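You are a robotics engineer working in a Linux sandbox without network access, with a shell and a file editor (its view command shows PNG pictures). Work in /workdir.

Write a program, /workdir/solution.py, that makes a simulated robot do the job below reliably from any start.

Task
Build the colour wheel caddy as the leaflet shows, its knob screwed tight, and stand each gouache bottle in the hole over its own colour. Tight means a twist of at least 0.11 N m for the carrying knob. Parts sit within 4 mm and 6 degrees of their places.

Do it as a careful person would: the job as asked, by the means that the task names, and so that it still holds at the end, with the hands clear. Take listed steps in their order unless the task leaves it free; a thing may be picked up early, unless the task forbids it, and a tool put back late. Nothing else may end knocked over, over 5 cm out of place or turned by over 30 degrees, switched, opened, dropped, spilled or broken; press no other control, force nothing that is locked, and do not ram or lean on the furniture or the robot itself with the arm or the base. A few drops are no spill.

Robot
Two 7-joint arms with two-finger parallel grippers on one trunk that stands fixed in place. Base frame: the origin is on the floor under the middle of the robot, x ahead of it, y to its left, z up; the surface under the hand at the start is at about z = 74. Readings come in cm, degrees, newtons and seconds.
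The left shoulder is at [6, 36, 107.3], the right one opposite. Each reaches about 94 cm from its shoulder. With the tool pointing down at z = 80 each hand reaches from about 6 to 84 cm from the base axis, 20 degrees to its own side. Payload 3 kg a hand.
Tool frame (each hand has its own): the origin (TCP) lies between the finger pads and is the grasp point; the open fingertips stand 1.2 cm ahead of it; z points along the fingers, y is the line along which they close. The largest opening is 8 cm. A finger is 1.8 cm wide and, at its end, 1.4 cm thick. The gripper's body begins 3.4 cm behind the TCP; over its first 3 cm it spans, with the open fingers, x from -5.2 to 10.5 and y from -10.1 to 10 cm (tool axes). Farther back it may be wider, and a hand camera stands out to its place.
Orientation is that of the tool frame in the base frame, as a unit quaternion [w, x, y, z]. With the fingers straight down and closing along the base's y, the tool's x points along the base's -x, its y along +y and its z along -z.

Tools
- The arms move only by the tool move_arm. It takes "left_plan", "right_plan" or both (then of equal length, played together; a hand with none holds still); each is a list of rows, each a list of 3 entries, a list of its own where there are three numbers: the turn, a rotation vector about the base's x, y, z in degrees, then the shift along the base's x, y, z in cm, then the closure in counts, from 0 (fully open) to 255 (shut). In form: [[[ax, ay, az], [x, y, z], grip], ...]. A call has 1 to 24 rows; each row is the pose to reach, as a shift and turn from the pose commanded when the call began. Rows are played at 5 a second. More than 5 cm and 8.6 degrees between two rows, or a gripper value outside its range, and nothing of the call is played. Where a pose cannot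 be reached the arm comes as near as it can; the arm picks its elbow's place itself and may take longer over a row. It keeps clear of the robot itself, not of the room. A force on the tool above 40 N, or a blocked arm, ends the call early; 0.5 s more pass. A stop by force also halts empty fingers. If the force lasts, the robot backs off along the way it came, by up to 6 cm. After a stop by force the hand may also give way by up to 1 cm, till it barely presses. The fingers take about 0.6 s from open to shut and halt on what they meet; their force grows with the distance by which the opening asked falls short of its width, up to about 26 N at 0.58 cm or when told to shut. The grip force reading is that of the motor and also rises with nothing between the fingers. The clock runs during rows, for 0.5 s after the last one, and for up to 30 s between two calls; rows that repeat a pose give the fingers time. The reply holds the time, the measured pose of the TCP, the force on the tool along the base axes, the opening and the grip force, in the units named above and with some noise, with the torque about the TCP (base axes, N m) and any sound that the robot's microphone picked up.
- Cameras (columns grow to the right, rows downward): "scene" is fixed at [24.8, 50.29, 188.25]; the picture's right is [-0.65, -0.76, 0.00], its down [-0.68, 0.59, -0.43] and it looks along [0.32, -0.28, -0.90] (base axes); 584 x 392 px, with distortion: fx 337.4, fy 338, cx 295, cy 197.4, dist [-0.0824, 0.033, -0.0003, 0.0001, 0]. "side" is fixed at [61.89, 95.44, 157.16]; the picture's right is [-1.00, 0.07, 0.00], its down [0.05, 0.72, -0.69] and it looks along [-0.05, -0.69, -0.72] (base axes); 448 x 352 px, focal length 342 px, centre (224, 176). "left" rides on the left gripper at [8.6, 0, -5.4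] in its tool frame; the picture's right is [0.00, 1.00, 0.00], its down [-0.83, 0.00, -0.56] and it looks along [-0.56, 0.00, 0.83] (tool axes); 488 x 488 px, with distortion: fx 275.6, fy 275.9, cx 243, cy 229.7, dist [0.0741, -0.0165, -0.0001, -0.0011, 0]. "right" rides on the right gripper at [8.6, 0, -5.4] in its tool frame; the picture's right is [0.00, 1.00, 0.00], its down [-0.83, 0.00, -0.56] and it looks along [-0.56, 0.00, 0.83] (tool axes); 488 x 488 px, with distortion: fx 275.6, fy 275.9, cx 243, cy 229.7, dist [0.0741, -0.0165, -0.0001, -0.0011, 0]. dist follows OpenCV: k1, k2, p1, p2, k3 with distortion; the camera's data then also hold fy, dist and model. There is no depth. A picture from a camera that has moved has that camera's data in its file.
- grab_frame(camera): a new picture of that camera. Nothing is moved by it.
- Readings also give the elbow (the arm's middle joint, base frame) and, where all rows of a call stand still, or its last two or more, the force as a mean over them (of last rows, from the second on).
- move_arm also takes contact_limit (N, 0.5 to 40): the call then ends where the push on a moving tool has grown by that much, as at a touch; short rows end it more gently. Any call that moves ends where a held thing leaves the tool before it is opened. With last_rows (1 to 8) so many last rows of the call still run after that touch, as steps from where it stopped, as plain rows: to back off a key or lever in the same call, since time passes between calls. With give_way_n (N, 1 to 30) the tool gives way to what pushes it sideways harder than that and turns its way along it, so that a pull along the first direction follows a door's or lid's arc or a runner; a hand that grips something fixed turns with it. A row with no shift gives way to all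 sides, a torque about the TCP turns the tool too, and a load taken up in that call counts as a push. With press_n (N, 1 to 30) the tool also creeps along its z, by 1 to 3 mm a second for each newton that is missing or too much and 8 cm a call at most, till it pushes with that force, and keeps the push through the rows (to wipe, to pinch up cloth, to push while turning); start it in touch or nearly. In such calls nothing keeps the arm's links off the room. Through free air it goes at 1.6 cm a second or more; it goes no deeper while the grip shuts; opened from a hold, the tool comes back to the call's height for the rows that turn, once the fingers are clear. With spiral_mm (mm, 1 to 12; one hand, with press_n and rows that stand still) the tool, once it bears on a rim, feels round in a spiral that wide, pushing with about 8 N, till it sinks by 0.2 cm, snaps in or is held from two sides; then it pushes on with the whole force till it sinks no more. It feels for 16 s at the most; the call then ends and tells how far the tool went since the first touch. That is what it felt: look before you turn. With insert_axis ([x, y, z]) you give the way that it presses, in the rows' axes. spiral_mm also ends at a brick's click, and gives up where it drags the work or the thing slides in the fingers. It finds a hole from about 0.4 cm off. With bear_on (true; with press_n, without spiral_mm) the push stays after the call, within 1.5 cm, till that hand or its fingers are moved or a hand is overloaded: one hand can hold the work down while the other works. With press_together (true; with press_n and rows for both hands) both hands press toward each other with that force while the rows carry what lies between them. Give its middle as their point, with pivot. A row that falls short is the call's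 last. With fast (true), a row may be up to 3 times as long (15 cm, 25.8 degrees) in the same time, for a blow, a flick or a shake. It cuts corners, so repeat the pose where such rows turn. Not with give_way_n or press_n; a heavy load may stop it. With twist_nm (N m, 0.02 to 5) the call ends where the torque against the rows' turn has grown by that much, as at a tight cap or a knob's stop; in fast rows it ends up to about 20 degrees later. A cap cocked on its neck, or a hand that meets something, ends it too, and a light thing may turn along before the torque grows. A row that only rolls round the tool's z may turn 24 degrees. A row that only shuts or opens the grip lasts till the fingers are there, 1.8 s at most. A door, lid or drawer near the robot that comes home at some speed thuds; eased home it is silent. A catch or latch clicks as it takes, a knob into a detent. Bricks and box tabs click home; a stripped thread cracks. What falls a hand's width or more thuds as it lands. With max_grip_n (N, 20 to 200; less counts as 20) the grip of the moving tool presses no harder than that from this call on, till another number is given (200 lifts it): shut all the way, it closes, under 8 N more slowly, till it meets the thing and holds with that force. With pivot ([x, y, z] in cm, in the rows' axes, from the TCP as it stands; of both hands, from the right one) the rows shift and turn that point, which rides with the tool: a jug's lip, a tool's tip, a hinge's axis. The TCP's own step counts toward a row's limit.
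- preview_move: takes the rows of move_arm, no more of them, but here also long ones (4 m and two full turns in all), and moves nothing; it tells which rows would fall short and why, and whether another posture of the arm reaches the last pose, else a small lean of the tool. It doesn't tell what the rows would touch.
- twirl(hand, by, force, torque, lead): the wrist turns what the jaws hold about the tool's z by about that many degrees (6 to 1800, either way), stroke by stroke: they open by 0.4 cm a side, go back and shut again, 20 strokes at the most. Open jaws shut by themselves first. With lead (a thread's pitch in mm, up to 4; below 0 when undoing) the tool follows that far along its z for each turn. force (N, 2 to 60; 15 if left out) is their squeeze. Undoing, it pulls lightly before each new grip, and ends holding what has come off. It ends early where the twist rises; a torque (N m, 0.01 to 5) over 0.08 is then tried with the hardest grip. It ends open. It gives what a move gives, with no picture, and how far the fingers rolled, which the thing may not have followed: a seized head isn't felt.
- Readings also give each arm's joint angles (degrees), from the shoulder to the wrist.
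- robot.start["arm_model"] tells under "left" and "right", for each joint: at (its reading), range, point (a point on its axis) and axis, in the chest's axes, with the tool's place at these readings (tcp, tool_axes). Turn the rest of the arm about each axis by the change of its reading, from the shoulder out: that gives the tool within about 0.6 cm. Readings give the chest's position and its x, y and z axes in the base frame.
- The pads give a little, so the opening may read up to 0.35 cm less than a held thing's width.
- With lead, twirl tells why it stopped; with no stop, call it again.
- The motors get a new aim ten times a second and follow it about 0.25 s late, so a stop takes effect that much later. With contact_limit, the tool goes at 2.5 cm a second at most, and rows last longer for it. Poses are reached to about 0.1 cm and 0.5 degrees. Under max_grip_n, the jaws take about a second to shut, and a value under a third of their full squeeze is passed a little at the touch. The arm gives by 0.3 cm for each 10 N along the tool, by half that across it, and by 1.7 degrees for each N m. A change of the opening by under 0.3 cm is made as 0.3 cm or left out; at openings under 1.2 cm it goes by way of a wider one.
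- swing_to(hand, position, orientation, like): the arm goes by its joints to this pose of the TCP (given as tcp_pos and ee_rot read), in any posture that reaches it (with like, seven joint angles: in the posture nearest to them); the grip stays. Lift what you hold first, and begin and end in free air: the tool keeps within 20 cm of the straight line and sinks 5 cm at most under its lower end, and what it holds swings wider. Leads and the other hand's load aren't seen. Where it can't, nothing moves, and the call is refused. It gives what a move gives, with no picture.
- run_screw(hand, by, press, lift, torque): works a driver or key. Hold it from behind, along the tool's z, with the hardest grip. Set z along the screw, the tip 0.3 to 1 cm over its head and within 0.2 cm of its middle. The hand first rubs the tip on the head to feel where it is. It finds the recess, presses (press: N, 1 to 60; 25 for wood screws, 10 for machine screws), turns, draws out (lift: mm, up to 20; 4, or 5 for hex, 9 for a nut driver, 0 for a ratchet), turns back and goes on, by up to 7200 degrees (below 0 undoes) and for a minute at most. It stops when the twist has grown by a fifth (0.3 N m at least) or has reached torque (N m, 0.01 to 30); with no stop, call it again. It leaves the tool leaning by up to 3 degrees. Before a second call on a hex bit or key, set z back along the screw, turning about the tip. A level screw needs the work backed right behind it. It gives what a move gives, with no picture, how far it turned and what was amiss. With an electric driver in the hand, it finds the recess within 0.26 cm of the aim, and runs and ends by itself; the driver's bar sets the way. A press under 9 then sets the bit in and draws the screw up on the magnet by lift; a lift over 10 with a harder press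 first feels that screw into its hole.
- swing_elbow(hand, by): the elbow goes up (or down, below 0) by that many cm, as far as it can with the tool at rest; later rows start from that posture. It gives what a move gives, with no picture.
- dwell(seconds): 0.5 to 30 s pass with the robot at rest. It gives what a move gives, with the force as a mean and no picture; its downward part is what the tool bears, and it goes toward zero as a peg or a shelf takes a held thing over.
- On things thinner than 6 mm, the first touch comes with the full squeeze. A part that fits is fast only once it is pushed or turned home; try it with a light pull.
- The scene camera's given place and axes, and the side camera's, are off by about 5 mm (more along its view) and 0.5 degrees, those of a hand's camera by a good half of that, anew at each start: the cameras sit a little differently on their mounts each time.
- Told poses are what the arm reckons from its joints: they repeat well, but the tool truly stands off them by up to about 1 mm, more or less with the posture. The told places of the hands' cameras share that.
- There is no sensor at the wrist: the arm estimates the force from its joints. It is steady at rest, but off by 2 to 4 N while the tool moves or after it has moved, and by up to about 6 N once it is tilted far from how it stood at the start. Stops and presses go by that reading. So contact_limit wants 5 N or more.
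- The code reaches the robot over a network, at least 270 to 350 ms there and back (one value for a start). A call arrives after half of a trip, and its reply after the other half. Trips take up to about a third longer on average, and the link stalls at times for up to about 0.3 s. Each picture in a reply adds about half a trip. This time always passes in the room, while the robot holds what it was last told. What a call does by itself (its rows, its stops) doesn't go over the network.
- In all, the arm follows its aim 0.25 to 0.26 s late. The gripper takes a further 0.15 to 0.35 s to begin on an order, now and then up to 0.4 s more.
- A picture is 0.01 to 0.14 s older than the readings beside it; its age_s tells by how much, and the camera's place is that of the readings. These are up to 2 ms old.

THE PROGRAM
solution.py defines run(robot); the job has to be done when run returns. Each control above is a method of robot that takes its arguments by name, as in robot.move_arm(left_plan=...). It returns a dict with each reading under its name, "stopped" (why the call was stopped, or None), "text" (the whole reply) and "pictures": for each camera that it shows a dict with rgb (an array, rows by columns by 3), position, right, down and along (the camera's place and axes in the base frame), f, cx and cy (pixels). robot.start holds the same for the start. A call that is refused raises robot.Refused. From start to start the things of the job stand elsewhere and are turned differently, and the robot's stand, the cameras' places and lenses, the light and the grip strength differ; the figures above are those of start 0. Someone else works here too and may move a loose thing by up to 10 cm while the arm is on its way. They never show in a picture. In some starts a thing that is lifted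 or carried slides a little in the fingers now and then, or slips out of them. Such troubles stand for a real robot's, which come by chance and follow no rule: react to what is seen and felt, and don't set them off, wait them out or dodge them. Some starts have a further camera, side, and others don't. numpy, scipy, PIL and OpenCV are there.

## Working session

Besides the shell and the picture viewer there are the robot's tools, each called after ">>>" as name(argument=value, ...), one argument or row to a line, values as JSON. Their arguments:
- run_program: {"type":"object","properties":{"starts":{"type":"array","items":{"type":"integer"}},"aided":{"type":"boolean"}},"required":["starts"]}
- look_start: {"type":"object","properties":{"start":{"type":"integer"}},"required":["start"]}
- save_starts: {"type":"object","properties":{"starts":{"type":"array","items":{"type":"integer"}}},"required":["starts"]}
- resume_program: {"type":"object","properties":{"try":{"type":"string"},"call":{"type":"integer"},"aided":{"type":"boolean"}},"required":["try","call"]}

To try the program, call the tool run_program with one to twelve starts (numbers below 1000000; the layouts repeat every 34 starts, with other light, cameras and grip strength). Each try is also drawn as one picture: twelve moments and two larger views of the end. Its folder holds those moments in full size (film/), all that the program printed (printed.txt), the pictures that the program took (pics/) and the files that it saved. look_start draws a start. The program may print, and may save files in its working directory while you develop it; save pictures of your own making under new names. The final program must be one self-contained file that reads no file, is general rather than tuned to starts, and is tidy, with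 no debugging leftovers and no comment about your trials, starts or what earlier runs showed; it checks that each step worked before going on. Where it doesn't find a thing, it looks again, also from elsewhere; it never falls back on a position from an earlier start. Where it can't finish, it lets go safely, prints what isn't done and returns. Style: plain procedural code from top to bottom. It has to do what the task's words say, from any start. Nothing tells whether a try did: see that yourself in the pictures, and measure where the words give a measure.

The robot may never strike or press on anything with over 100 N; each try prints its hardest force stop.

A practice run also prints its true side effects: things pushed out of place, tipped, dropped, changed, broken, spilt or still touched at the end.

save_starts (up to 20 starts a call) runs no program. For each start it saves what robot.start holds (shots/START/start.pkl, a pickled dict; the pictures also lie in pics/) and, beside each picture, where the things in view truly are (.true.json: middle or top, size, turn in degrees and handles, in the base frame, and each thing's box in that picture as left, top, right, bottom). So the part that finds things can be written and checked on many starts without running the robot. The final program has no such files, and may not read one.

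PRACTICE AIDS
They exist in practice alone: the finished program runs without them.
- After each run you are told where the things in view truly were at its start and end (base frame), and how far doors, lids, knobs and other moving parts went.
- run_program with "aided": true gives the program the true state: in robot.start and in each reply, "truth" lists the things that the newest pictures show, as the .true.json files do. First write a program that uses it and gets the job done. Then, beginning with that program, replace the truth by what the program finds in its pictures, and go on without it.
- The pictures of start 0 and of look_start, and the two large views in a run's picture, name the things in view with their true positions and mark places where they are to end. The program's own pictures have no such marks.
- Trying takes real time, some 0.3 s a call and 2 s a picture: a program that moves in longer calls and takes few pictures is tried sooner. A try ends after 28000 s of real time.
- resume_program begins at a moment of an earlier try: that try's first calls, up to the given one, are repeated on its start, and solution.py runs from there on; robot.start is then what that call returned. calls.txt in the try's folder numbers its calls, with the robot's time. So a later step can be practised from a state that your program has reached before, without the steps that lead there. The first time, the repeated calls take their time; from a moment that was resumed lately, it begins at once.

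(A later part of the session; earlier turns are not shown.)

```bash
cd /workdir && cat src/a_head.py src/b_vision.py
```

```text
"""Build the colour wheel caddy and stand each gouache bottle over its own colour.

Lengths are in cm and angles in degrees. A thing is a dict with its kind, its
origin "c" and its axes "R" (z runs along its own upright axis).
"""
import cv2
import numpy as np
from scipy.optimize import linear_sum_assignment
from scipy.spatial.transform import Rotation

UP = np.array([0.0, 0.0, 1.0])
HANDS = ("left", "right")
SIDE = {"left": 1, "right": -1}
TOOL_DOWN = np.diag([-1.0, 1.0, -1.0])
STRAIGHT_ELBOW, LINK_RADIUS, RELEASE_SLACK = 38, 6.5, 0.9
CAMERA_AT = np.array([8.6, 0.0, -5.4])
CAMERA_AXES = np.array([[0, 1, 0], [-0.8281, 0, -0.5607], [-0.5607, 0, 0.8281]])

# The hues of the base's sectors, anticlockwise from above, and the leaflet's steps.
HUE = {"red": 3, "orange": 24, "yellow": 50, "green": 117, "teal": 185, "blue": 228, "purple": 263, "pink": 326}
PILLARS = ("pillar 1", "pillar 2", "pillar 3", "pillar 4")
STEPS = (PILLARS, ("plate",), ("knob",), ("green", "yellow", "orange", "red"), ("pink", "purple", "blue", "teal"))
SLOTS = sum(STEPS, ())
KNOB_GRIP, KNOB_TWIST, MISHAP_LIMIT = 5.2, 0.3, 30
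MISHAP_LIMIT = 5  #D

# Nominal sizes; one common scale is measured on the base.
BASE_APOTHEM, PLATE_APOTHEM = 10.5, 9.1
BOTTLE_RING, PIN_RING, PLATE_HOLE = 6.774, 3.39, 1.67
BASE_THICK, PLATE_THICK, BOARD_THICK = 2.2, 0.6, 0.6
POCKET_DEPTH, PEG, PILLAR_BODY, BOSS = 0.87, 0.8, 4.0, 1.6
BOARD_HALF, LEAFLET_HALF, LEAFLET_TALL, LEAFLET_LEAN, DESK_HEIGHT = (17.0, 40.0), 21.0, 29.7, 22.5, 74.0
HOLDERS_AT, HOLDERS_HALF = np.array([-12.35, 26.2, 0]), np.array([1.7, 9.9, 1.25])
# Each kind as a stack of cylinders (from, to, radius) along its z, and the rims (z, radius) that show.
STACK = {"pillar": [(0, 0.8, 0.36), (0.8, 4.8, 0.75), (4.8, 5.6, 0.36)],
         "bottle": [(0, 7.2, 1.58), (7.2, 10.0, 1.27)],
         "knob": [(0, 3.95, 1.07), (3.95, 6.15, 1.72), (6.15, 6.5, 1.3)],
         "plate": [(-0.6, 0, 9.5), (0, 1.6, 1.59)],
         "base": [(-2.2, 0, 11.0), (0, 7.4, 0.36)],
         "board": [], "leaflet": []}
RIMS = {"pillar": [(0, 0.3), (0.8, 0.75), (4.8, 0.75), (5.6, 0.3)],
        "bottle": [(0.05, 1.58), (1.1, 1.58), (4.25, 1.58), (7.6, 1.27), (10.0, 1.27), (10.0, 0.89)],
        "knob": [(0, 1.07), (6.5, 1.3)]}

# The part of the desk that is searched, as a grid.
CELL = 0.2
GRID = np.stack(np.meshgrid(np.arange(22, 112, CELL), np.arange(-78, 76, CELL), [0.0], indexing="ij"), -1)[:, :, 0]

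state = {}


# ---------------------------------------------------------------- geometry

def norm(v):
    return np.linalg.norm(v, axis=-1)


def unit(v):
    v = np.asarray(v, float)
    return v / np.maximum(norm(v), 1e-9)[..., None]


def flat(v):
    return np.asarray(v, float) * [1, 1, 0]


def polar(radius, angle):
    a = np.radians(angle)
    return np.stack([radius * np.cos(a), radius * np.sin(a), 0 * (radius * a)], -1)


def heading(v):
    return np.degrees(np.arctan2(v[..., 1], v[..., 0]))


def wrap(angle, period=360):
    return (angle + period / 2) % period - period / 2


def turn(vector):
    return Rotation.from_rotvec(np.radians(vector)).as_matrix()


def turn_vector(R):
    return np.degrees(Rotation.from_matrix(R).as_rotvec())


def angle_between(a, b):
    return np.degrees(np.arccos(np.clip((unit(a) * unit(b)).sum(-1), -1, 1)))


def turn_onto(a, b):
    """The shortest turn that takes direction a to direction b."""
    return turn(unit(np.cross(a, b)) * angle_between(a, b))


def tool_axes(yaw, pitch=0):
    """Fingers down; a positive pitch points them toward the hand camera's side."""
    return turn([0, 0, yaw]) @ turn([0, pitch, 0]) @ TOOL_DOWN


def make(kind, c, R=None, **more):
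    return dict(kind=kind, c=np.array(c, float), R=np.eye(3) if R is None else R, **more)


def point_on(thing, local):
    return thing["c"] + state["scale"] * np.asarray(local, float) @ thing["R"].T


def length(kind):
    return STACK[kind][-1][1]


def middle(thing):
    return point_on(thing, [0, 0, length(thing["kind"]) / 2 if thing["kind"] in RIMS else 0])


def lying(kind, centre, yaw, rise=0):
    R = turn([0, 0, yaw]) @ turn([0, 90 - rise, 0])
    return make(kind, centre - state["scale"] * length(kind) / 2 * R[:, 2], R)


def tilt(thing):
    return angle_between(thing["R"][:, 2], UP)


def cylinders(thing):
    """A thing as cylinders (foot, axis, height, radius, middles of the holes that one can see through)."""
    s, kind = state["scale"], thing["kind"]
    holes = point_on(thing, polar(BOTTLE_RING, np.arange(8) * 45.0)) if kind == "plate" else ()
    return [(point_on(thing, [0, 0, a]), thing["R"][:, 2], (b - a) * s, r * s, holes if a < 0 else ()) for a, b, r in STACK[kind]]


def solids_of(things, but=None):
    return [c for t in things if t is not but for c in cylinders(t)]


def cylinder_distance(points, foot, axis, height, radius):
    p = points - foot
    a = p @ axis
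    out = np.sqrt(np.maximum((p * p).sum(-1) - a * a, 0)) - radius
    a = np.abs(a - height / 2) - height / 2
    return np.hypot(np.maximum(a, 0), np.maximum(out, 0)) + np.minimum(np.maximum(a, out), 0)


def box_distance(points, centre, R, half):
    d = np.abs((points - centre) @ R) - half
    return norm(np.maximum(d, 0)) + np.minimum(d.max(-1), 0)


def hidden(points, eye, solids, slack):
    """Which points lie behind one of the cylinders, each shrunk by the slack."""
    out = np.zeros(len(points), bool)
    ray = eye - points
    for foot, axis, height, radius, holes in solids:
        p = points - foot
        a, da = p @ axis, ray @ axis + 1e-9
        t1, t2 = (slack - a) / da, (height - slack - a) / da
        lo, hi = np.maximum(np.minimum(t1, t2), 0), np.minimum(np.maximum(t1, t2), 1)
        p, d = p - a[:, None] * axis, ray - da[:, None] * axis
        t = np.clip(-(p * d).sum(1) / ((d * d).sum(1) + 1e-9), lo, hi)
        behind = (lo < hi) & (norm(p + t[:, None] * d) < radius - slack)
        for hole in holes:
            gaps = [norm(np.cross(points + t[:, None] * ray - hole, axis)) for t in (lo, hi)]
            behind &= np.maximum(*gaps) > PLATE_HOLE * state["scale"] - 0.1
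        out |= behind
    return out


# ---------------------------------------------------------------- pictures

def make_view(picture, hand, width):
    axes = np.array([picture["right"], picture["down"], picture["along"]], float)
    R = Rotation.from_matrix(axes.T @ CAMERA_AXES).as_matrix()
    image = cv2.GaussianBlur(picture["rgb"].astype(np.float32), (0, 0), 0.7)
    return dict(hand=hand, width=width, R=R, P=np.array(picture["position"]) - R @ CAMERA_AT, image=image,
                f=np.array([picture["f"], picture.get("fy", picture["f"])]),
                centre=np.array([picture["cx"], picture["cy"]]), dist=np.array(picture.get("dist", np.zeros(5))))


def camera(view, eye=None):
    """The camera's place and axes, with the correction of its mount."""
    eye = state["eye"][view["hand"]] if eye is None else eye
    return view["P"] + view["R"] @ (CAMERA_AT + eye[:3]), CAMERA_AXES @ (view["R"] @ turn(eye[3:])).T


def project(view, points, eye=None):
    origin, axes = camera(view, eye)
    p = (points - origin) @ axes.T
    z = np.maximum(p[..., 2], 1e-3)
    x, y = p[..., 0] / z, p[..., 1] / z
    k1, k2, p1, p2, k3 = view["dist"]
    r2 = np.minimum(x * x + y * y, 2.5)
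    g = 1 + r2 * (k1 + r2 * (k2 + r2 * k3))
    u = x * g + 2 * p1 * x * y + p2 * (r2 + 2 * x * x)
    v = y * g + 2 * p2 * x * y + p1 * (r2 + 2 * y * y)
    return np.clip(np.stack([u, v], -1) * view["f"] + view["centre"], -5000, 5000)


def sample(image, uv, how=cv2.INTER_LINEAR):
    if not len(uv):
        return np.zeros(uv.shape[:-1] + image.shape[2:], image.dtype)
    grid = uv.astype(np.float32).reshape(len(uv), -1, 2)
    return cv2.remap(image, grid, None, how).reshape(uv.shape[:-1] + image.shape[2:])


def open_part(view):
    """The part of a picture that the hand itself does not cover."""
    known = state["calibrated"][view["hand"]]
    if view.get("masked") != known:
        mask = np.zeros(view["image"].shape[:2], np.float32)
        mask[3:445, 3:-3] = 1
        grow, gap = (0.15 if known else 0.7), view["width"] / 2
        for side in (-1, 1):
            corners = [(x * (wide + grow), side * y, z) for z, wide, thick in ((1.1 + grow, 0.9, 1.4), (-3.7, 1.1, 2.7))
                       for x in (-1, 1) for y in (gap - grow, gap + thick + grow)]
            hull = cv2.convexHull(project(view, view["P"] + np.array(corners) @ view["R"].T).astype(np.int32))
            cv2.fillConvexPoly(mask, hull, 0)
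        view["mask"], view["masked"] = mask, known
    return view["mask"]


def sees(view, points, solids=()):
    shown = sample(open_part(view), project(view, points)) > 0.99
    return shown & ~hidden(points, camera(view)[0], solids, -0.08)


# ---------------------------------------------------------------- fitting outlines to pictures

def circle(centre, radius, count):
    angles = np.arange(count) * 360 / count
    return np.asarray(centre) + polar(radius, angles), polar(1, angles + 90)


def line(a, b, count):
    a, b = np.asarray(a, float), np.asarray(b, float)
    return a + ((np.arange(count) + 0.5) / count)[:, None] * (b - a), np.tile(unit(b - a), (count, 1))


def octagon(apothem, z):
    corners = polar(apothem / np.cos(np.pi / 8), np.arange(9) * 45 - 22.5) + z * UP
    return [line(a, b, 8) for a, b in zip(corners, corners[1:])]


def faces(kind, points, eye):
    """Which points on a thing it does not hide itself from an eye, all in its own frame."""
    return ~hidden(points, eye, [(a * UP, UP, b - a, r, ()) for a, b, r in STACK[kind]], 0.02)


def outline(kind, eye):
    """Points and tangents of the edges that show from an eye, both in the thing's own frame."""
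    if kind == "base":
        parts = octagon(BASE_APOTHEM, 0) + [circle([0, 0, 0], 4.365, 32)]
        parts += [line(polar(4.6, a), polar(11.2, a), 8) for a in np.arange(8) * 45 + 22.5]
        parts += [circle(c, 1.641, 12) for c in polar(BOTTLE_RING, np.arange(8) * 45)]
        parts += [circle(c, 0.404, 10) for c in polar(PIN_RING, np.arange(4) * 90 + 45)]
    elif kind == "plate":
        parts = octagon(PLATE_APOTHEM, 0) + [circle([0, 0, BOSS], 1.59, 20), circle([0, 0, BOSS], 0.433, 10)]
        parts += [circle(c, PLATE_HOLE, 16) for c in polar(BOTTLE_RING, np.arange(8) * 45)]
        parts += [circle(c, 0.46, 10) for c in polar(PIN_RING, np.arange(4) * 90 + 45)]
    elif kind == "board":
        corners = np.array([[1, 1, 0], [-1, 1, 0], [-1, -1, 0], [1, -1, 0], [1, 1, 0]]) * [*BOARD_HALF, 0]
        parts = [line(a, b, int(norm(b - a))) for a, b in zip(corners, corners[1:])]
    elif kind == "leaflet":
        corners = np.array([[0, 1, 1], [0, 1, 0], [0, -1, 0], [0, -1, 1]]) * [0, LEAFLET_HALF, LEAFLET_TALL]
        parts = [line(a, b, 40) for a, b in zip(corners / state["scale"], corners[1:] / state["scale"])]
    else:
        parts = [circle([0, 0, z], r, int(8 + 10 * r)) for z, r in RIMS[kind]]
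        away = norm(flat(eye))
        for a, b, r in STACK[kind]:
            if away > r:
                spread = np.degrees(np.arccos(r / away))
                for side in polar(r, heading(eye) + np.array([-spread, spread])):
                    parts.append(line(side + (a + 0.15) * UP, side + (b - 0.15) * UP, int(1 + 2.5 * (b - a))))
    points, tangents = (np.concatenate(p) for p in zip(*parts))
    keep = faces(kind, points, eye)
    return points[keep], tangents[keep]


def find_edges(view, points, tangents, reach, eye=None):
    """For each outline point the nearest clear edge across it: its pixel, the normal and a weight."""
    uv = project(view, points, eye)
    along = unit(project(view, points + 0.01 * tangents, eye) - uv)
    across = along[:, ::-1] * [-1, 1]
    steps = np.arange(-reach - 1.5, reach + 1.51, 0.5)
    grid = uv[:, None] + steps[:, None] * across[:, None]
    strip = sum(sample(view["image"], grid + k * along[:, None], cv2.INTER_CUBIC) for k in (-1.2, 0, 1.2)) / 3
    slope, steps = norm(strip[:, 2:] - strip[:, :-2]), steps[2:-2]
    mid = slope[:, 1:-1]
    peaks = mid * (mid >= slope[:, 2:]) * (mid > slope[:, :-2])
    best = (np.sqrt(peaks) * np.exp(-0.5 * (steps / (0.7 * reach)) ** 2)).argmax(1)
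    rows = np.arange(len(points))
    a, b, c = slope[rows, best], slope[rows, best + 1], slope[rows, best + 2]
    offset = steps[best] + np.clip(0.25 * (a - c) / (a - 2 * b + c - 1e-9), -0.5, 0.5)
    weight = np.clip((peaks[rows, best] - 2) / 8, 0, 1)
    return uv + offset[:, None] * across, across, weight, offset


def visible_outline(thing, view, solids):
    eye = (camera(view)[0] - thing["c"]) @ thing["R"] / state["scale"]
    points, tangents = outline(thing["kind"], eye)
    keep = sees(view, point_on(thing, points), solids)
    return points[keep], tangents[keep]


def fit(thing, views, shift, twist, reaches, solids=(), scale=0, mount=0):
    """Pull a thing's outline onto the edges in the views.

    shift and twist tell how far it may be off along and about the base's axes; scale and mount
    do so for the common scale and the camera's mount. The result's "score" is the share of its
    outline that lies on edges.
    """
    hand = views[0]["hand"]
    spread = np.r_[np.ones(3) * shift, np.ones(3) * twist, scale, np.ones(6) * mount]
    free = np.flatnonzero(spread)
    pivot = (middle(thing) - thing["c"]) @ thing["R"] / state["scale"]
    start, scale0, eye0 = middle(thing), state["scale"], state["eye"][hand]
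    x = np.zeros(13)

    def posed(x):
        R, s = turn(x[3:6]) @ thing["R"], scale0 + x[6]
        return start + x[:3] - s * R @ pivot, R, s, (eye0 + x[7:] if np.any(mount) else None)

    def misses(x, found):
        c, R, s, eye = posed(x)
        return np.concatenate([((project(v, c + s * p @ R.T, eye) - uv) * n).sum(1) for v, p, uv, n, _ in found])

    result = dict(thing, score=0.0, seen=0)
    for reach in reaches:
        found = []
        for view in views:
            points, tangents = visible_outline(result, view, solids)
            if len(points) > 3:
                uv, normal, weight, _ = find_edges(view, point_on(result, points), tangents @ result["R"].T, reach)
                found.append((view, points, uv, normal, weight))
        if not found:
            return dict(result, score=0.0, seen=0)
        strength = np.concatenate([f[4] for f in found])
        miss = misses(x, found)
        J = np.stack([(misses(x + 1e-3 * np.eye(13)[i], found) - miss) * 1e3 for i in free], 1)
        prior, step = np.diag(4 / spread[free] ** 2), np.zeros(len(free))
        for _ in range(6):
            w = strength / (1 + ((miss + J @ step) / (reach / 3)) ** 2) ** 2
            step = -np.linalg.solve(J.T @ (J * w[:, None]) + prior, J.T @ (w * miss) + prior @ x[free])
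        x[free] += step
        c, R, state["scale"], eye = posed(x)
        if eye is not None:
            state["eye"][hand] = eye
        result = dict(thing, c=c, R=R, seen=len(miss), score=np.mean(strength * np.exp(-(miss + J @ step) ** 2)))
    return result
```

```bash
cd /workdir && cat src/c_find.py
```

```text
# ---------------------------------------------------------------- plan views

def plan_view(view, z, cells):
    """A picture as it falls on the level z within a window of the grid, and the trust in each cell."""
    points = GRID[cells][2::5, 2::5] + z * UP
    size = GRID[cells].shape[1::-1]
    uv = cv2.resize(project(view, points).astype(np.float32), size)
    steep = cv2.resize(np.maximum(unit(camera(view)[0] - points)[..., 2], 0).astype(np.float32), size)
    shown = cv2.erode(sample(open_part(view), uv), np.ones((3, 3))) > 0.99
    return sample(view["image"], uv), shown * steep ** 3


def window(centre, reach):
    lo = np.clip((centre[:2] - reach - GRID[0, 0, :2]) / CELL, 0, np.array(GRID.shape[:2]) - 10).astype(int) // 5 * 5
    hi = np.minimum(lo + int(2 * reach / CELL) // 5 * 5, np.array(GRID.shape[:2]) // 5 * 5)
    return slice(lo[0], hi[0]), slice(lo[1], hi[1])


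def view_window(view):
    origin, axes = camera(view)
    return window(origin + 10 * unit(flat(axes[2])), 36)


def fuse(views, z, feature):
    """The mean over the views of a feature of their plan views at the level z."""
    total, trust = None, np.full(GRID.shape[:2], 0.05, np.float32)
    for view in views:
        cells = view_window(view)
        image, weight = plan_view(view, z, cells)
        value = feature(image, view)
        if total is None:
            total = np.zeros(GRID.shape[:2] + value.shape[2:], value.dtype)
        total[cells] += (value.T * weight.T).T
        trust[cells] += weight
    return (total.T / trust.T).T


def edges(image, view=None):
    """Edge strength from 0 to 1, with twice the angle of the edge's normal as its phase."""
    image = cv2.GaussianBlur(image, (0, 0), 0.6)
    g = (cv2.Sobel(image, -1, 0, 1) + 1j * cv2.Sobel(image, -1, 1, 0)) / 8
    square = g[..., 0] ** 2 + g[..., 1] ** 2 + g[..., 2] ** 2
    return (square / (np.abs(square) + 50)).astype(np.complex64)


def blur(field, width):
    if np.iscomplexobj(field):
        return blur(field.real, width) + 1j * blur(field.imag, width)
    return cv2.GaussianBlur(field, (0, 0), width / CELL)


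def hue_of(rgb, hand):
    """Hue, saturation and value, with the camera's colour cast taken out."""
    balanced = (rgb / state["white"][hand]).astype(np.float32)
    return np.moveaxis(cv2.cvtColor(balanced.reshape(len(rgb), -1, 3), cv2.COLOR_RGB2HSV).reshape(rgb.shape), -1, 0)


def ramp(x, lo, hi):
    return np.clip((x - lo) / (hi - lo), 0, 1)


def likeness(rgb, hand, paint):
    """From 0 to 1, how much pixels look like a paint, the white of a label or the knob's navy."""
    hue, saturation, value = hue_of(rgb, hand)
    if paint == "white":
        return ramp(saturation, 0.4, 0.25)
    if paint == "wood":
        return ramp(np.abs(wrap(hue - 34)), 24, 16) * ramp(saturation, 0.18, 0.28) * ramp(saturation, 0.9, 0.8)
    if paint == "navy":
        return ramp(value, 0.55, 0.4) * ramp(np.abs(wrap(hue - 245)), 75, 45) * ramp(saturation, 0.66, 0.56)
    off = np.abs(wrap(hue - HUE[paint]))
    if HUE[paint] < 60:
        return ramp(off, 18, 10) * ramp(saturation, 0.58, 0.72)
    return ramp(off, 28, 16) * ramp(saturation, 0.3, 0.45)


def respond(field, points, weights):
    """At each cell, the weighted sum of a field over offsets; complex fields match by phase."""
    cells = np.round(points[:, :2] / CELL).astype(int)
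    half = np.abs(cells).max()
    kernel = np.zeros((2 * half + 1, 2 * half + 1), np.complex64)
    np.add.at(kernel, tuple((cells + half).T), weights)
    parts = [(field.real, kernel.real)] + [(field.imag, kernel.imag)] * np.iscomplexobj(field)
    return sum(cv2.filter2D(np.float32(f), -1, np.float32(k), borderType=cv2.BORDER_CONSTANT) for f, k in parts)


def edge_response(field, points, tangents):
    return respond(field, points, -np.exp(2j * np.radians(heading(tangents))) / len(points))


def paint_field(views, z, paint):
    return fuse(views, z, lambda image, view: np.float32(likeness(image, view["hand"], paint)))


def ring_response(views, floor, height, radii):
    """How well rings of these radii show at a height over the floor."""
    points, tangents = (np.concatenate(p) for p in zip(*(circle([0, 0, 0], r * state["scale"], 32) for r in radii)))
    return sum((floor == z) * edge_response(fuse(views, z + height * state["scale"], edges), points, tangents)
               for z in np.unique(floor[np.isfinite(floor)]))


def patch(x0, x1, y0, y1):
    return np.array([(x, y, 0) for x in np.arange(x0, x1, CELL) for y in np.arange(y0, y1, CELL)])


def peaks(response, yaws, count, apart, floor=0.0):
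    """The best places of a response over some yaws, as (value, place on the floor, yaw)."""
    best, best_yaw = np.full(GRID.shape[:2], -9.0), np.zeros(GRID.shape[:2])
    for yaw in yaws:
        value = response(turn([0, 0, yaw]))
        best_yaw[value > best] = yaw
        best = np.maximum(best, value)
    floor = np.broadcast_to(floor, best.shape)
    best, found = np.where(np.isfinite(floor), best, -9.0), []
    while len(found) < count and best.max() > -9:
        i, j = np.unravel_index(best.argmax(), best.shape)
        found.append((best[i, j], GRID[i, j] + floor[i, j] * UP, best_yaw[i, j]))
        cv2.circle(best, (int(j), int(i)), int(apart / CELL), -9.0, -1)
    return found


def nearest_views(views, point, count):
    views = [v for v in views if sees(v, point + polar(2, np.arange(4) * 90.0)).sum() > 1]
    return sorted(views, key=lambda v: norm(camera(v)[0] - point))[:count]


def best_fit(seeds, views, *how, **more):
    return max((fit(seed, views, *how, **more) for seed in seeds), key=lambda t: t["score"])


def seen_colours(views, points, solids=()):
    """For each view its hand and the colours of those points that it shows."""
    return [(v["hand"], sample(v["image"], project(v, points))[sees(v, points, solids)]) for v in views]


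def mean_likeness(colours, paint):
    values = [likeness(rgb, hand, paint) for hand, rgb in colours if len(rgb)]
    return np.concatenate(values).mean() if values else 0.0


# ---------------------------------------------------------------- finding the base and the furniture

def find_base(views):
    def wheel_phase(image, view):
        hue, saturation, _ = hue_of(image, view["hand"])
        sector = np.interp(hue, [*HUE.values(), HUE["red"] + 360], np.arange(9), left=0)
        return (ramp(saturation, 0.25, 0.5) * np.exp(2j * np.pi * sector / 8)).astype(np.complex64)

    z = state["desk"] + BOARD_THICK + BASE_THICK
    field, ring = fuse(views, z, wheel_phase), patch(-10, 10, -10, 10)
    ring = ring[(norm(ring) > 4.5) & (norm(ring) < 10)]
    phase = np.exp(1j * np.radians(heading(ring))) / len(ring)
    _, place, yaw = peaks(lambda R: respond(field, ring @ R.T, phase), np.arange(0, 360, 9), 1, 1)[0]
    views = nearest_views(views, place + z * UP, 6)
    if not views:
        return None
    seeds = [make("base", place + z * UP, turn([0, 0, yaw + more])) for more in (-12, 0, 12)]
    base = best_fit(seeds, views, 2, [0, 0, 10], (14, 10, 6, 4, 3))
    spots = [seen_colours(views, point_on(base, polar(9.4, 45 * k + np.array([-10.0, 0, 10])))) for k in range(8)]
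    match = [np.mean([mean_likeness(spots[(k + n) % 8], paint) for k, paint in enumerate(HUE)]) for n in range(8)]
    return dict(base, R=turn([0, 0, 45 * np.argmax(match)]) @ base["R"]) if max(match) > 0.5 else None


def calibrate(hand, views, base, first):
    """Find the mount of a hand's camera and its colour cast from pictures of the base."""
    base = fit(base, views, 2, [0, 0, 5], (10, 6, 4, 2, 1.5, 1.5), scale=0.05 * first, mount=[0.5] * 3 + [0.6] * 3)
    state["calibrated"][hand] = True
    disc = seen_colours(views, point_on(base, polar(2, np.arange(16) * 22.5)))
    state["white"][hand] = np.percentile(np.concatenate([rgb for _, rgb in disc]), 65, axis=0)
    return base


def find_furniture(views):
    """The board, the leaflet behind it, and the ends of the desk as seen from the board."""
    z = state["desk"] + BOARD_THICK
    field = fuse(views, z - BOARD_THICK / 2, edges)
    wide = blur(field, 0.3)
    points, tangents = outline("board", 100 * UP)
    _, place, yaw = peaks(lambda R: edge_response(wide, state["scale"] * points @ R.T, tangents @ R.T),
                          np.arange(-16, 16.1, 0.8), 1, 1)[0]
    board = fit(make("board", place + z * UP, turn([0, 0, yaw])), views, [1, 1, 0], [0, 0, 1], (6, 4, 3))
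    state["board"] = board
    R, behind = board["R"], (GRID - board["c"]) @ board["R"][:, 0] > state["scale"] * BOARD_HALF[0] + 0.8
    foot, ends = line([0, -LEAFLET_HALF, 0], [0, LEAFLET_HALF, 0], 100), patch(-0.2, 0.3, -27, 27)
    ends, face = ends[np.abs(ends[:, 1]) > LEAFLET_HALF + 0.5], patch(0, 6, -LEAFLET_HALF, LEAFLET_HALF)
    response = (edge_response(wide, foot[0] @ R.T, foot[1] @ R.T) - 0.5 * respond(np.abs(wide), ends @ R.T, 1 / len(ends))
                + respond(np.abs(wide), face @ R.T, 1 / len(face)) - respond(np.abs(wide), -face @ R.T, 0.3 / len(face)))
    _, place, _ = peaks(lambda R: response, [0], 1, 1, np.where(behind, state["desk"], np.inf))[0]
    leaflet = make("leaflet", place, R @ turn([0, LEAFLET_LEAN, 0]))
    state["leaflet"] = fit(leaflet, views, [1, 2, 0], [0, 3, 1], (12, 8, 4, 2))
    across = np.float32((-field * np.exp(-2j * np.radians(heading(R[:, 0])))).real)
    offsets, ends = np.arange(BOARD_HALF[1] + 8, 75, 0.25), []
    for side in (-1, 1):
        lines = board["c"] + np.arange(-35, 15)[:, None, None] * R[:, 0] + side * offsets[:, None] * R[:, 1]
        strength = np.percentile(on_grid(cv2.dilate(across, np.ones((3, 3))), lines), 45, axis=0)
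        ends.append(side * offsets[np.argmax(np.r_[strength[:-1], 1] > 0.4)])
    state["desk ends"] = ends


def on_grid(field, points):
    return sample(field, (points[..., :2] - GRID[0, 0, :2])[..., ::-1] / CELL)


def ground(points):
    """The height of the desk or the board under some points."""
    local = np.abs((points - state["board"]["c"]) @ state["board"]["R"])
    return state["desk"] + BOARD_THICK * (local[..., :2] < state["scale"] * np.array(BOARD_HALF)).all(-1)


def leaflet_distance(points):
    leaflet = state["leaflet"]
    half = np.array([10, LEAFLET_HALF, LEAFLET_TALL / 2 + 3])
    return box_distance(points, leaflet["c"] + leaflet["R"] @ [10, 0, LEAFLET_TALL / 2 - 3], leaflet["R"], half)


def desk_floor():
    """The height of the desk or the board in each cell; a floor is infinite where nothing can lie."""
    across = (GRID - state["board"]["c"]) @ state["board"]["R"][:, 1]
    inside = (across > state["desk ends"][0] + 1) & (across < state["desk ends"][1] - 1)
    return np.where(inside & (leaflet_distance(GRID + (state["desk"] + 1) * UP) > 0.6), ground(GRID), np.inf)


def free_floor(floor, things, gap):
    """What the known things leave free of a floor."""
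    points, free = GRID[::2, ::2], np.ones(GRID[::2, ::2].shape[:2], np.uint8)
    for foot, axis, height, radius, _ in solids_of(things):
        level = (foot + axis * height / 2)[2]
        if level > floor.min():
            free &= cylinder_distance(points + level * UP, foot, axis, height, radius) > gap
    return np.where(cv2.resize(free, GRID.shape[1::-1], interpolation=cv2.INTER_NEAREST), floor, np.inf)


def find_cloth(views, things):
    """A rough height map of the crumpled grey shirt with its green print."""
    def crumpled(image, view):
        e, grey = edges(image), ramp(hue_of(image, view["hand"])[1], 0.24, 0.14)
        return np.float32((blur(np.abs(e), 1) - np.abs(blur(e, 1))) * np.maximum(grey, likeness(image, view["hand"], "green")))

    field = blur(fuse(views, state["desk"] + 2.5, crumpled), 0.4) * np.isfinite(free_floor(desk_floor(), things, 0.3))
    disc = cv2.getStructuringElement(cv2.MORPH_ELLIPSE, (13, 13))
    mask = cv2.morphologyEx(np.uint8(field > max(0.42 * blur(field, 3).max(), 0.04)), cv2.MORPH_OPEN, disc)
    count, labels, stats, _ = cv2.connectedComponentsWithStats(mask)
    heap = np.zeros_like(mask)
    if count > 1 and stats[1:, cv2.CC_STAT_AREA].max() * CELL ** 2 > 40:
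        cells = np.argwhere(labels == 1 + stats[1:, cv2.CC_STAT_AREA].argmax())[:, ::-1]
        cv2.fillConvexPoly(heap, cv2.convexHull(np.int32(cells)), 1)
    state["cloth"] = np.float32(state["desk"] + np.minimum(1.2 * CELL * cv2.distanceTransform(heap, cv2.DIST_L2, 5), 10))


# ---------------------------------------------------------------- finding the loose things

def refine(seed, views, things, slack=0.6):
    """Fit a loose thing from a seed; one that stands upright keeps standing."""
    views = nearest_views(views, middle(seed), 6)
    if not views:
        return dict(seed, score=0.0, seen=0)
    twist = [1, 1, 5] if seed["kind"] == "plate" else 0 if abs(seed["R"][2, 2]) > 0.999 else 8
    reach = slack * views[0]["f"][0] / norm(camera(views[0])[0] - middle(seed))
    reaches = [r for r in (reach, 0.7 * reach, 0.45 * reach, 0.25 * reach) if r > 2.5] + [2.5, 2, 2]
    return fit(seed, views, slack, twist, reaches, solids_of(things))


def side_colours(thing, views, things, lo, hi):
    """The colours on the near side of a round thing between two heights along its axis."""
    found = []
    for view in nearest_views(views, middle(thing), 6):
        eye = (camera(view)[0] - thing["c"]) @ thing["R"]
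        radius = max(r for a, b, r in STACK[thing["kind"]] if a <= lo < b)
        local = (polar(radius, heading(eye) + np.array([-40.0, -20, 20, 40])) + np.linspace(lo, hi, 4)[:, None, None] * UP).reshape(-1, 3)
        found += seen_colours([view], point_on(thing, local[faces(thing["kind"], local, eye)]), solids_of(things))
    return found


def find_plate(views, things, floor):
    field = fuse(views, floor.min() + BOARD_THICK + PLATE_THICK, edges)
    points, tangents = outline("plate", 100 * UP)
    spots = peaks(lambda R: edge_response(field, state["scale"] * points @ R.T, tangents @ R.T),
                  np.arange(0, 90, 3), 3, 5, free_floor(floor, things, 5))
    seeds = [make("plate", place + PLATE_THICK * UP, turn([0, 0, yaw + more])) for _, place, yaw in spots for more in (0, 45)]
    plates = sorted((refine(seed, views, things) for seed in seeds), key=lambda t: -t["score"])
    return [plate for plate in plates[:1] if plate["score"] > 0.55]


def find_standing_bottles(views, things, floor):
    response, found = ring_response(views, floor, length("bottle"), (1.27, 0.89)), []
    for value, place, _ in peaks(lambda R: response, [0], 14, 2.5, free_floor(floor, things, 1)):
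        bottle = refine(make("bottle", place), views, things + found, 0.4)
        cap = mean_likeness(side_colours(bottle, views, things + found, 8.3, 9.5), "white")
        if value > 0.25 and bottle["score"] > 0.5 and cap > 0.5 and abs(bottle["c"][2] - place[2]) < 0.9:
            found.append(bottle)
    return found


def find_lying_bottle(views, things, floor, paint):
    field, scale = paint_field(views, floor.min() + 2.6, paint), state["scale"]
    zones = [(patch(-4.9, -3.9, -1.2, 1.3), 1), (patch(-0.6, 2.2, -1.2, 1.3), 0.7), (patch(-3.5, -1.2, -1, 1.1), -0.7),
             (patch(-6.6, -5.8, -1.2, 1.3), -0.5), (patch(-5, 2, 2.2, 2.8), -0.4), (patch(-5, 2, -2.7, -2.1), -0.4)]
    points = scale * np.concatenate([p for p, _ in zones])
    weights = np.concatenate([np.full(len(p), w / len(p)) for p, w in zones])
    best = dict(merit=0)
    for value, place, yaw in peaks(lambda R: respond(field, points @ R.T, weights), np.arange(0, 360, 12), 4, 3, free_floor(floor, things, 0.5)):
        if value < 0.25:
            break
        seeds = [lying("bottle", place + (1.58 * scale + 5 * np.sin(np.radians(rise))) * UP, yaw + more, rise)
                 for more, rise in ((0, 0), (-15, 5), (15, 5), (0, 14))]
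        for bottle in (refine(seed, views, things, 0.9) for seed in seeds):
            foot = mean_likeness(side_colours(bottle, views, things, 0.3, 0.9), paint)
            label = mean_likeness(side_colours(bottle, views, things, 1.4, 3.6), "white")
            body = mean_likeness(side_colours(bottle, views, things, 4.6, 6.8), paint)
            merit = bottle["score"] * foot * min(label / 0.6, 1) * (1 + body)
            if merit > best["merit"]:
                best = dict(bottle, merit=merit)
    return [best] if best["merit"] > 0.25 else []


def find_knob(views, things, floor):
    scale, seeds, free = state["scale"], [], free_floor(floor, things, 0.5)
    for height in (2.2, 5.5):
        blurred = blur(paint_field(views, floor.min() + height, "navy"), 1.2)
        for value, foot, _ in peaks(lambda R: blurred, [0], 2, 5, free):
            if value > 0.25 and height < 3:
                seeds += [lying("knob", foot + 1.5 * scale * UP - polar(0.9, yaw), yaw, 10) for yaw in np.arange(0, 360, 30.0)]
            elif value > 0.25:
                seeds += [make("knob", foot), make("knob", foot + length("knob") * scale * UP, turn([180, 0, 0]))]
    best = dict(merit=0)
    for knob in (refine(seed, views, things, 0.9) for seed in seeds):
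        merit = knob["score"] * mean_likeness(side_colours(knob, views, things, 0.4, 2) + side_colours(knob, views, things, 4.3, 5.8), "navy")
        if merit > best["merit"]:
            best = dict(knob, merit=merit)
    return [best] if best["merit"] > 0.3 else []


def find_pillars(views, things, floor):
    """Whatever looks like a pillar, standing or lying, the likeliest first."""
    scale, level, free = state["scale"], floor.min(), free_floor(floor, things, 0.7)
    sides, trust = np.zeros((2,) + GRID.shape[:2], np.float32), np.full(GRID.shape[:2], 0.1)
    for view in views:
        cells = view_window(view)
        points = GRID[cells] + (level + 3) * UP
        across = np.cross(UP, unit(flat(points - camera(view)[0])))
        slices = [plan_view(view, level + z, cells) for z in (1.9, 2.7, 3.5, 4.3)]
        weight = np.min([w for _, w in slices], axis=0)
        strength = np.zeros(GRID.shape[:2], np.float32)
        strength[cells] = (np.mean([edges(image) for image, _ in slices], axis=0) * np.exp(-2j * np.radians(heading(across)))).real
        for k, side in enumerate((-1, 1)):
            sides[k][cells] += weight * on_grid(strength, points + side * 0.75 * scale * across)
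        trust[cells] += weight
    wood = [blur(paint_field(views, level + z, "wood"), 0.4) for z in (4.9, 1.2)]
    cues = [sides.mean(0) / trust, ring_response(views, floor, 4.8, [0.75]), ring_response(views, floor, 5.6, [0.33])]
    standing = np.cbrt(np.prod(np.maximum(cues, 0), axis=0)) * wood[0]
    seeds = [make("pillar", place) for _, place, _ in peaks(lambda R: standing, [0], 18, 0.8, free)]
    field = fuse(views, level + 1.1, edges)
    shape = lying("pillar", np.zeros(3), 0)
    points, tangents = outline("pillar", 100 * UP @ shape["R"])
    points, tangents = point_on(shape, points), tangents @ shape["R"].T
    board = state["board"]
    holders = box_distance((GRID + board["c"][2] * UP - board["c"]) @ board["R"], scale * HOLDERS_AT, np.eye(3), scale * HOLDERS_HALF)
    spots = peaks(lambda R: edge_response(field, points @ R.T, tangents @ R.T) * wood[1], np.arange(0, 180, 10), 20, 1,
                  np.where(holders > 0.5, free, np.inf))
    seeds += [lying("pillar", place + 0.75 * scale * UP, yaw) for _, place, yaw in spots]
    found = []
    for pillar in sorted((refine(seed, views, things, 0.4) for seed in seeds), key=lambda t: -t["score"]):
        if pillar["seen"] > 60 and all(norm(middle(pillar) - middle(other)) > 2.5 for other in found):
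            found.append(pillar)
    return found


def bottle_hue(bottle, views, things):
    """The hue of a bottle's paint, from its painted bands and, where it stands, the dot on its cap."""
    colours = side_colours(bottle, views, things, 0.3, 0.9) + side_colours(bottle, views, things, 4.6, 6.8)
    if tilt(bottle) < 30:
        colours += seen_colours(nearest_views(views, middle(bottle), 6), point_on(bottle, circle([0, 0, 10], 0.4, 12)[0]), solids_of(things))
    hue, saturation, _ = np.concatenate([hue_of(rgb, hand) for hand, rgb in colours if len(rgb)] + [np.zeros((3, 1))], axis=1)
    weight = ramp(saturation, 0.35, 0.55) + 1e-6
    centre = max(np.arange(0, 360, 4), key=lambda h: weight[np.abs(wrap(hue - h)) < 12].sum())
    off = wrap(hue - centre)
    return centre + np.average(off, weights=weight * (np.abs(off) < 16) + 1e-9)
```

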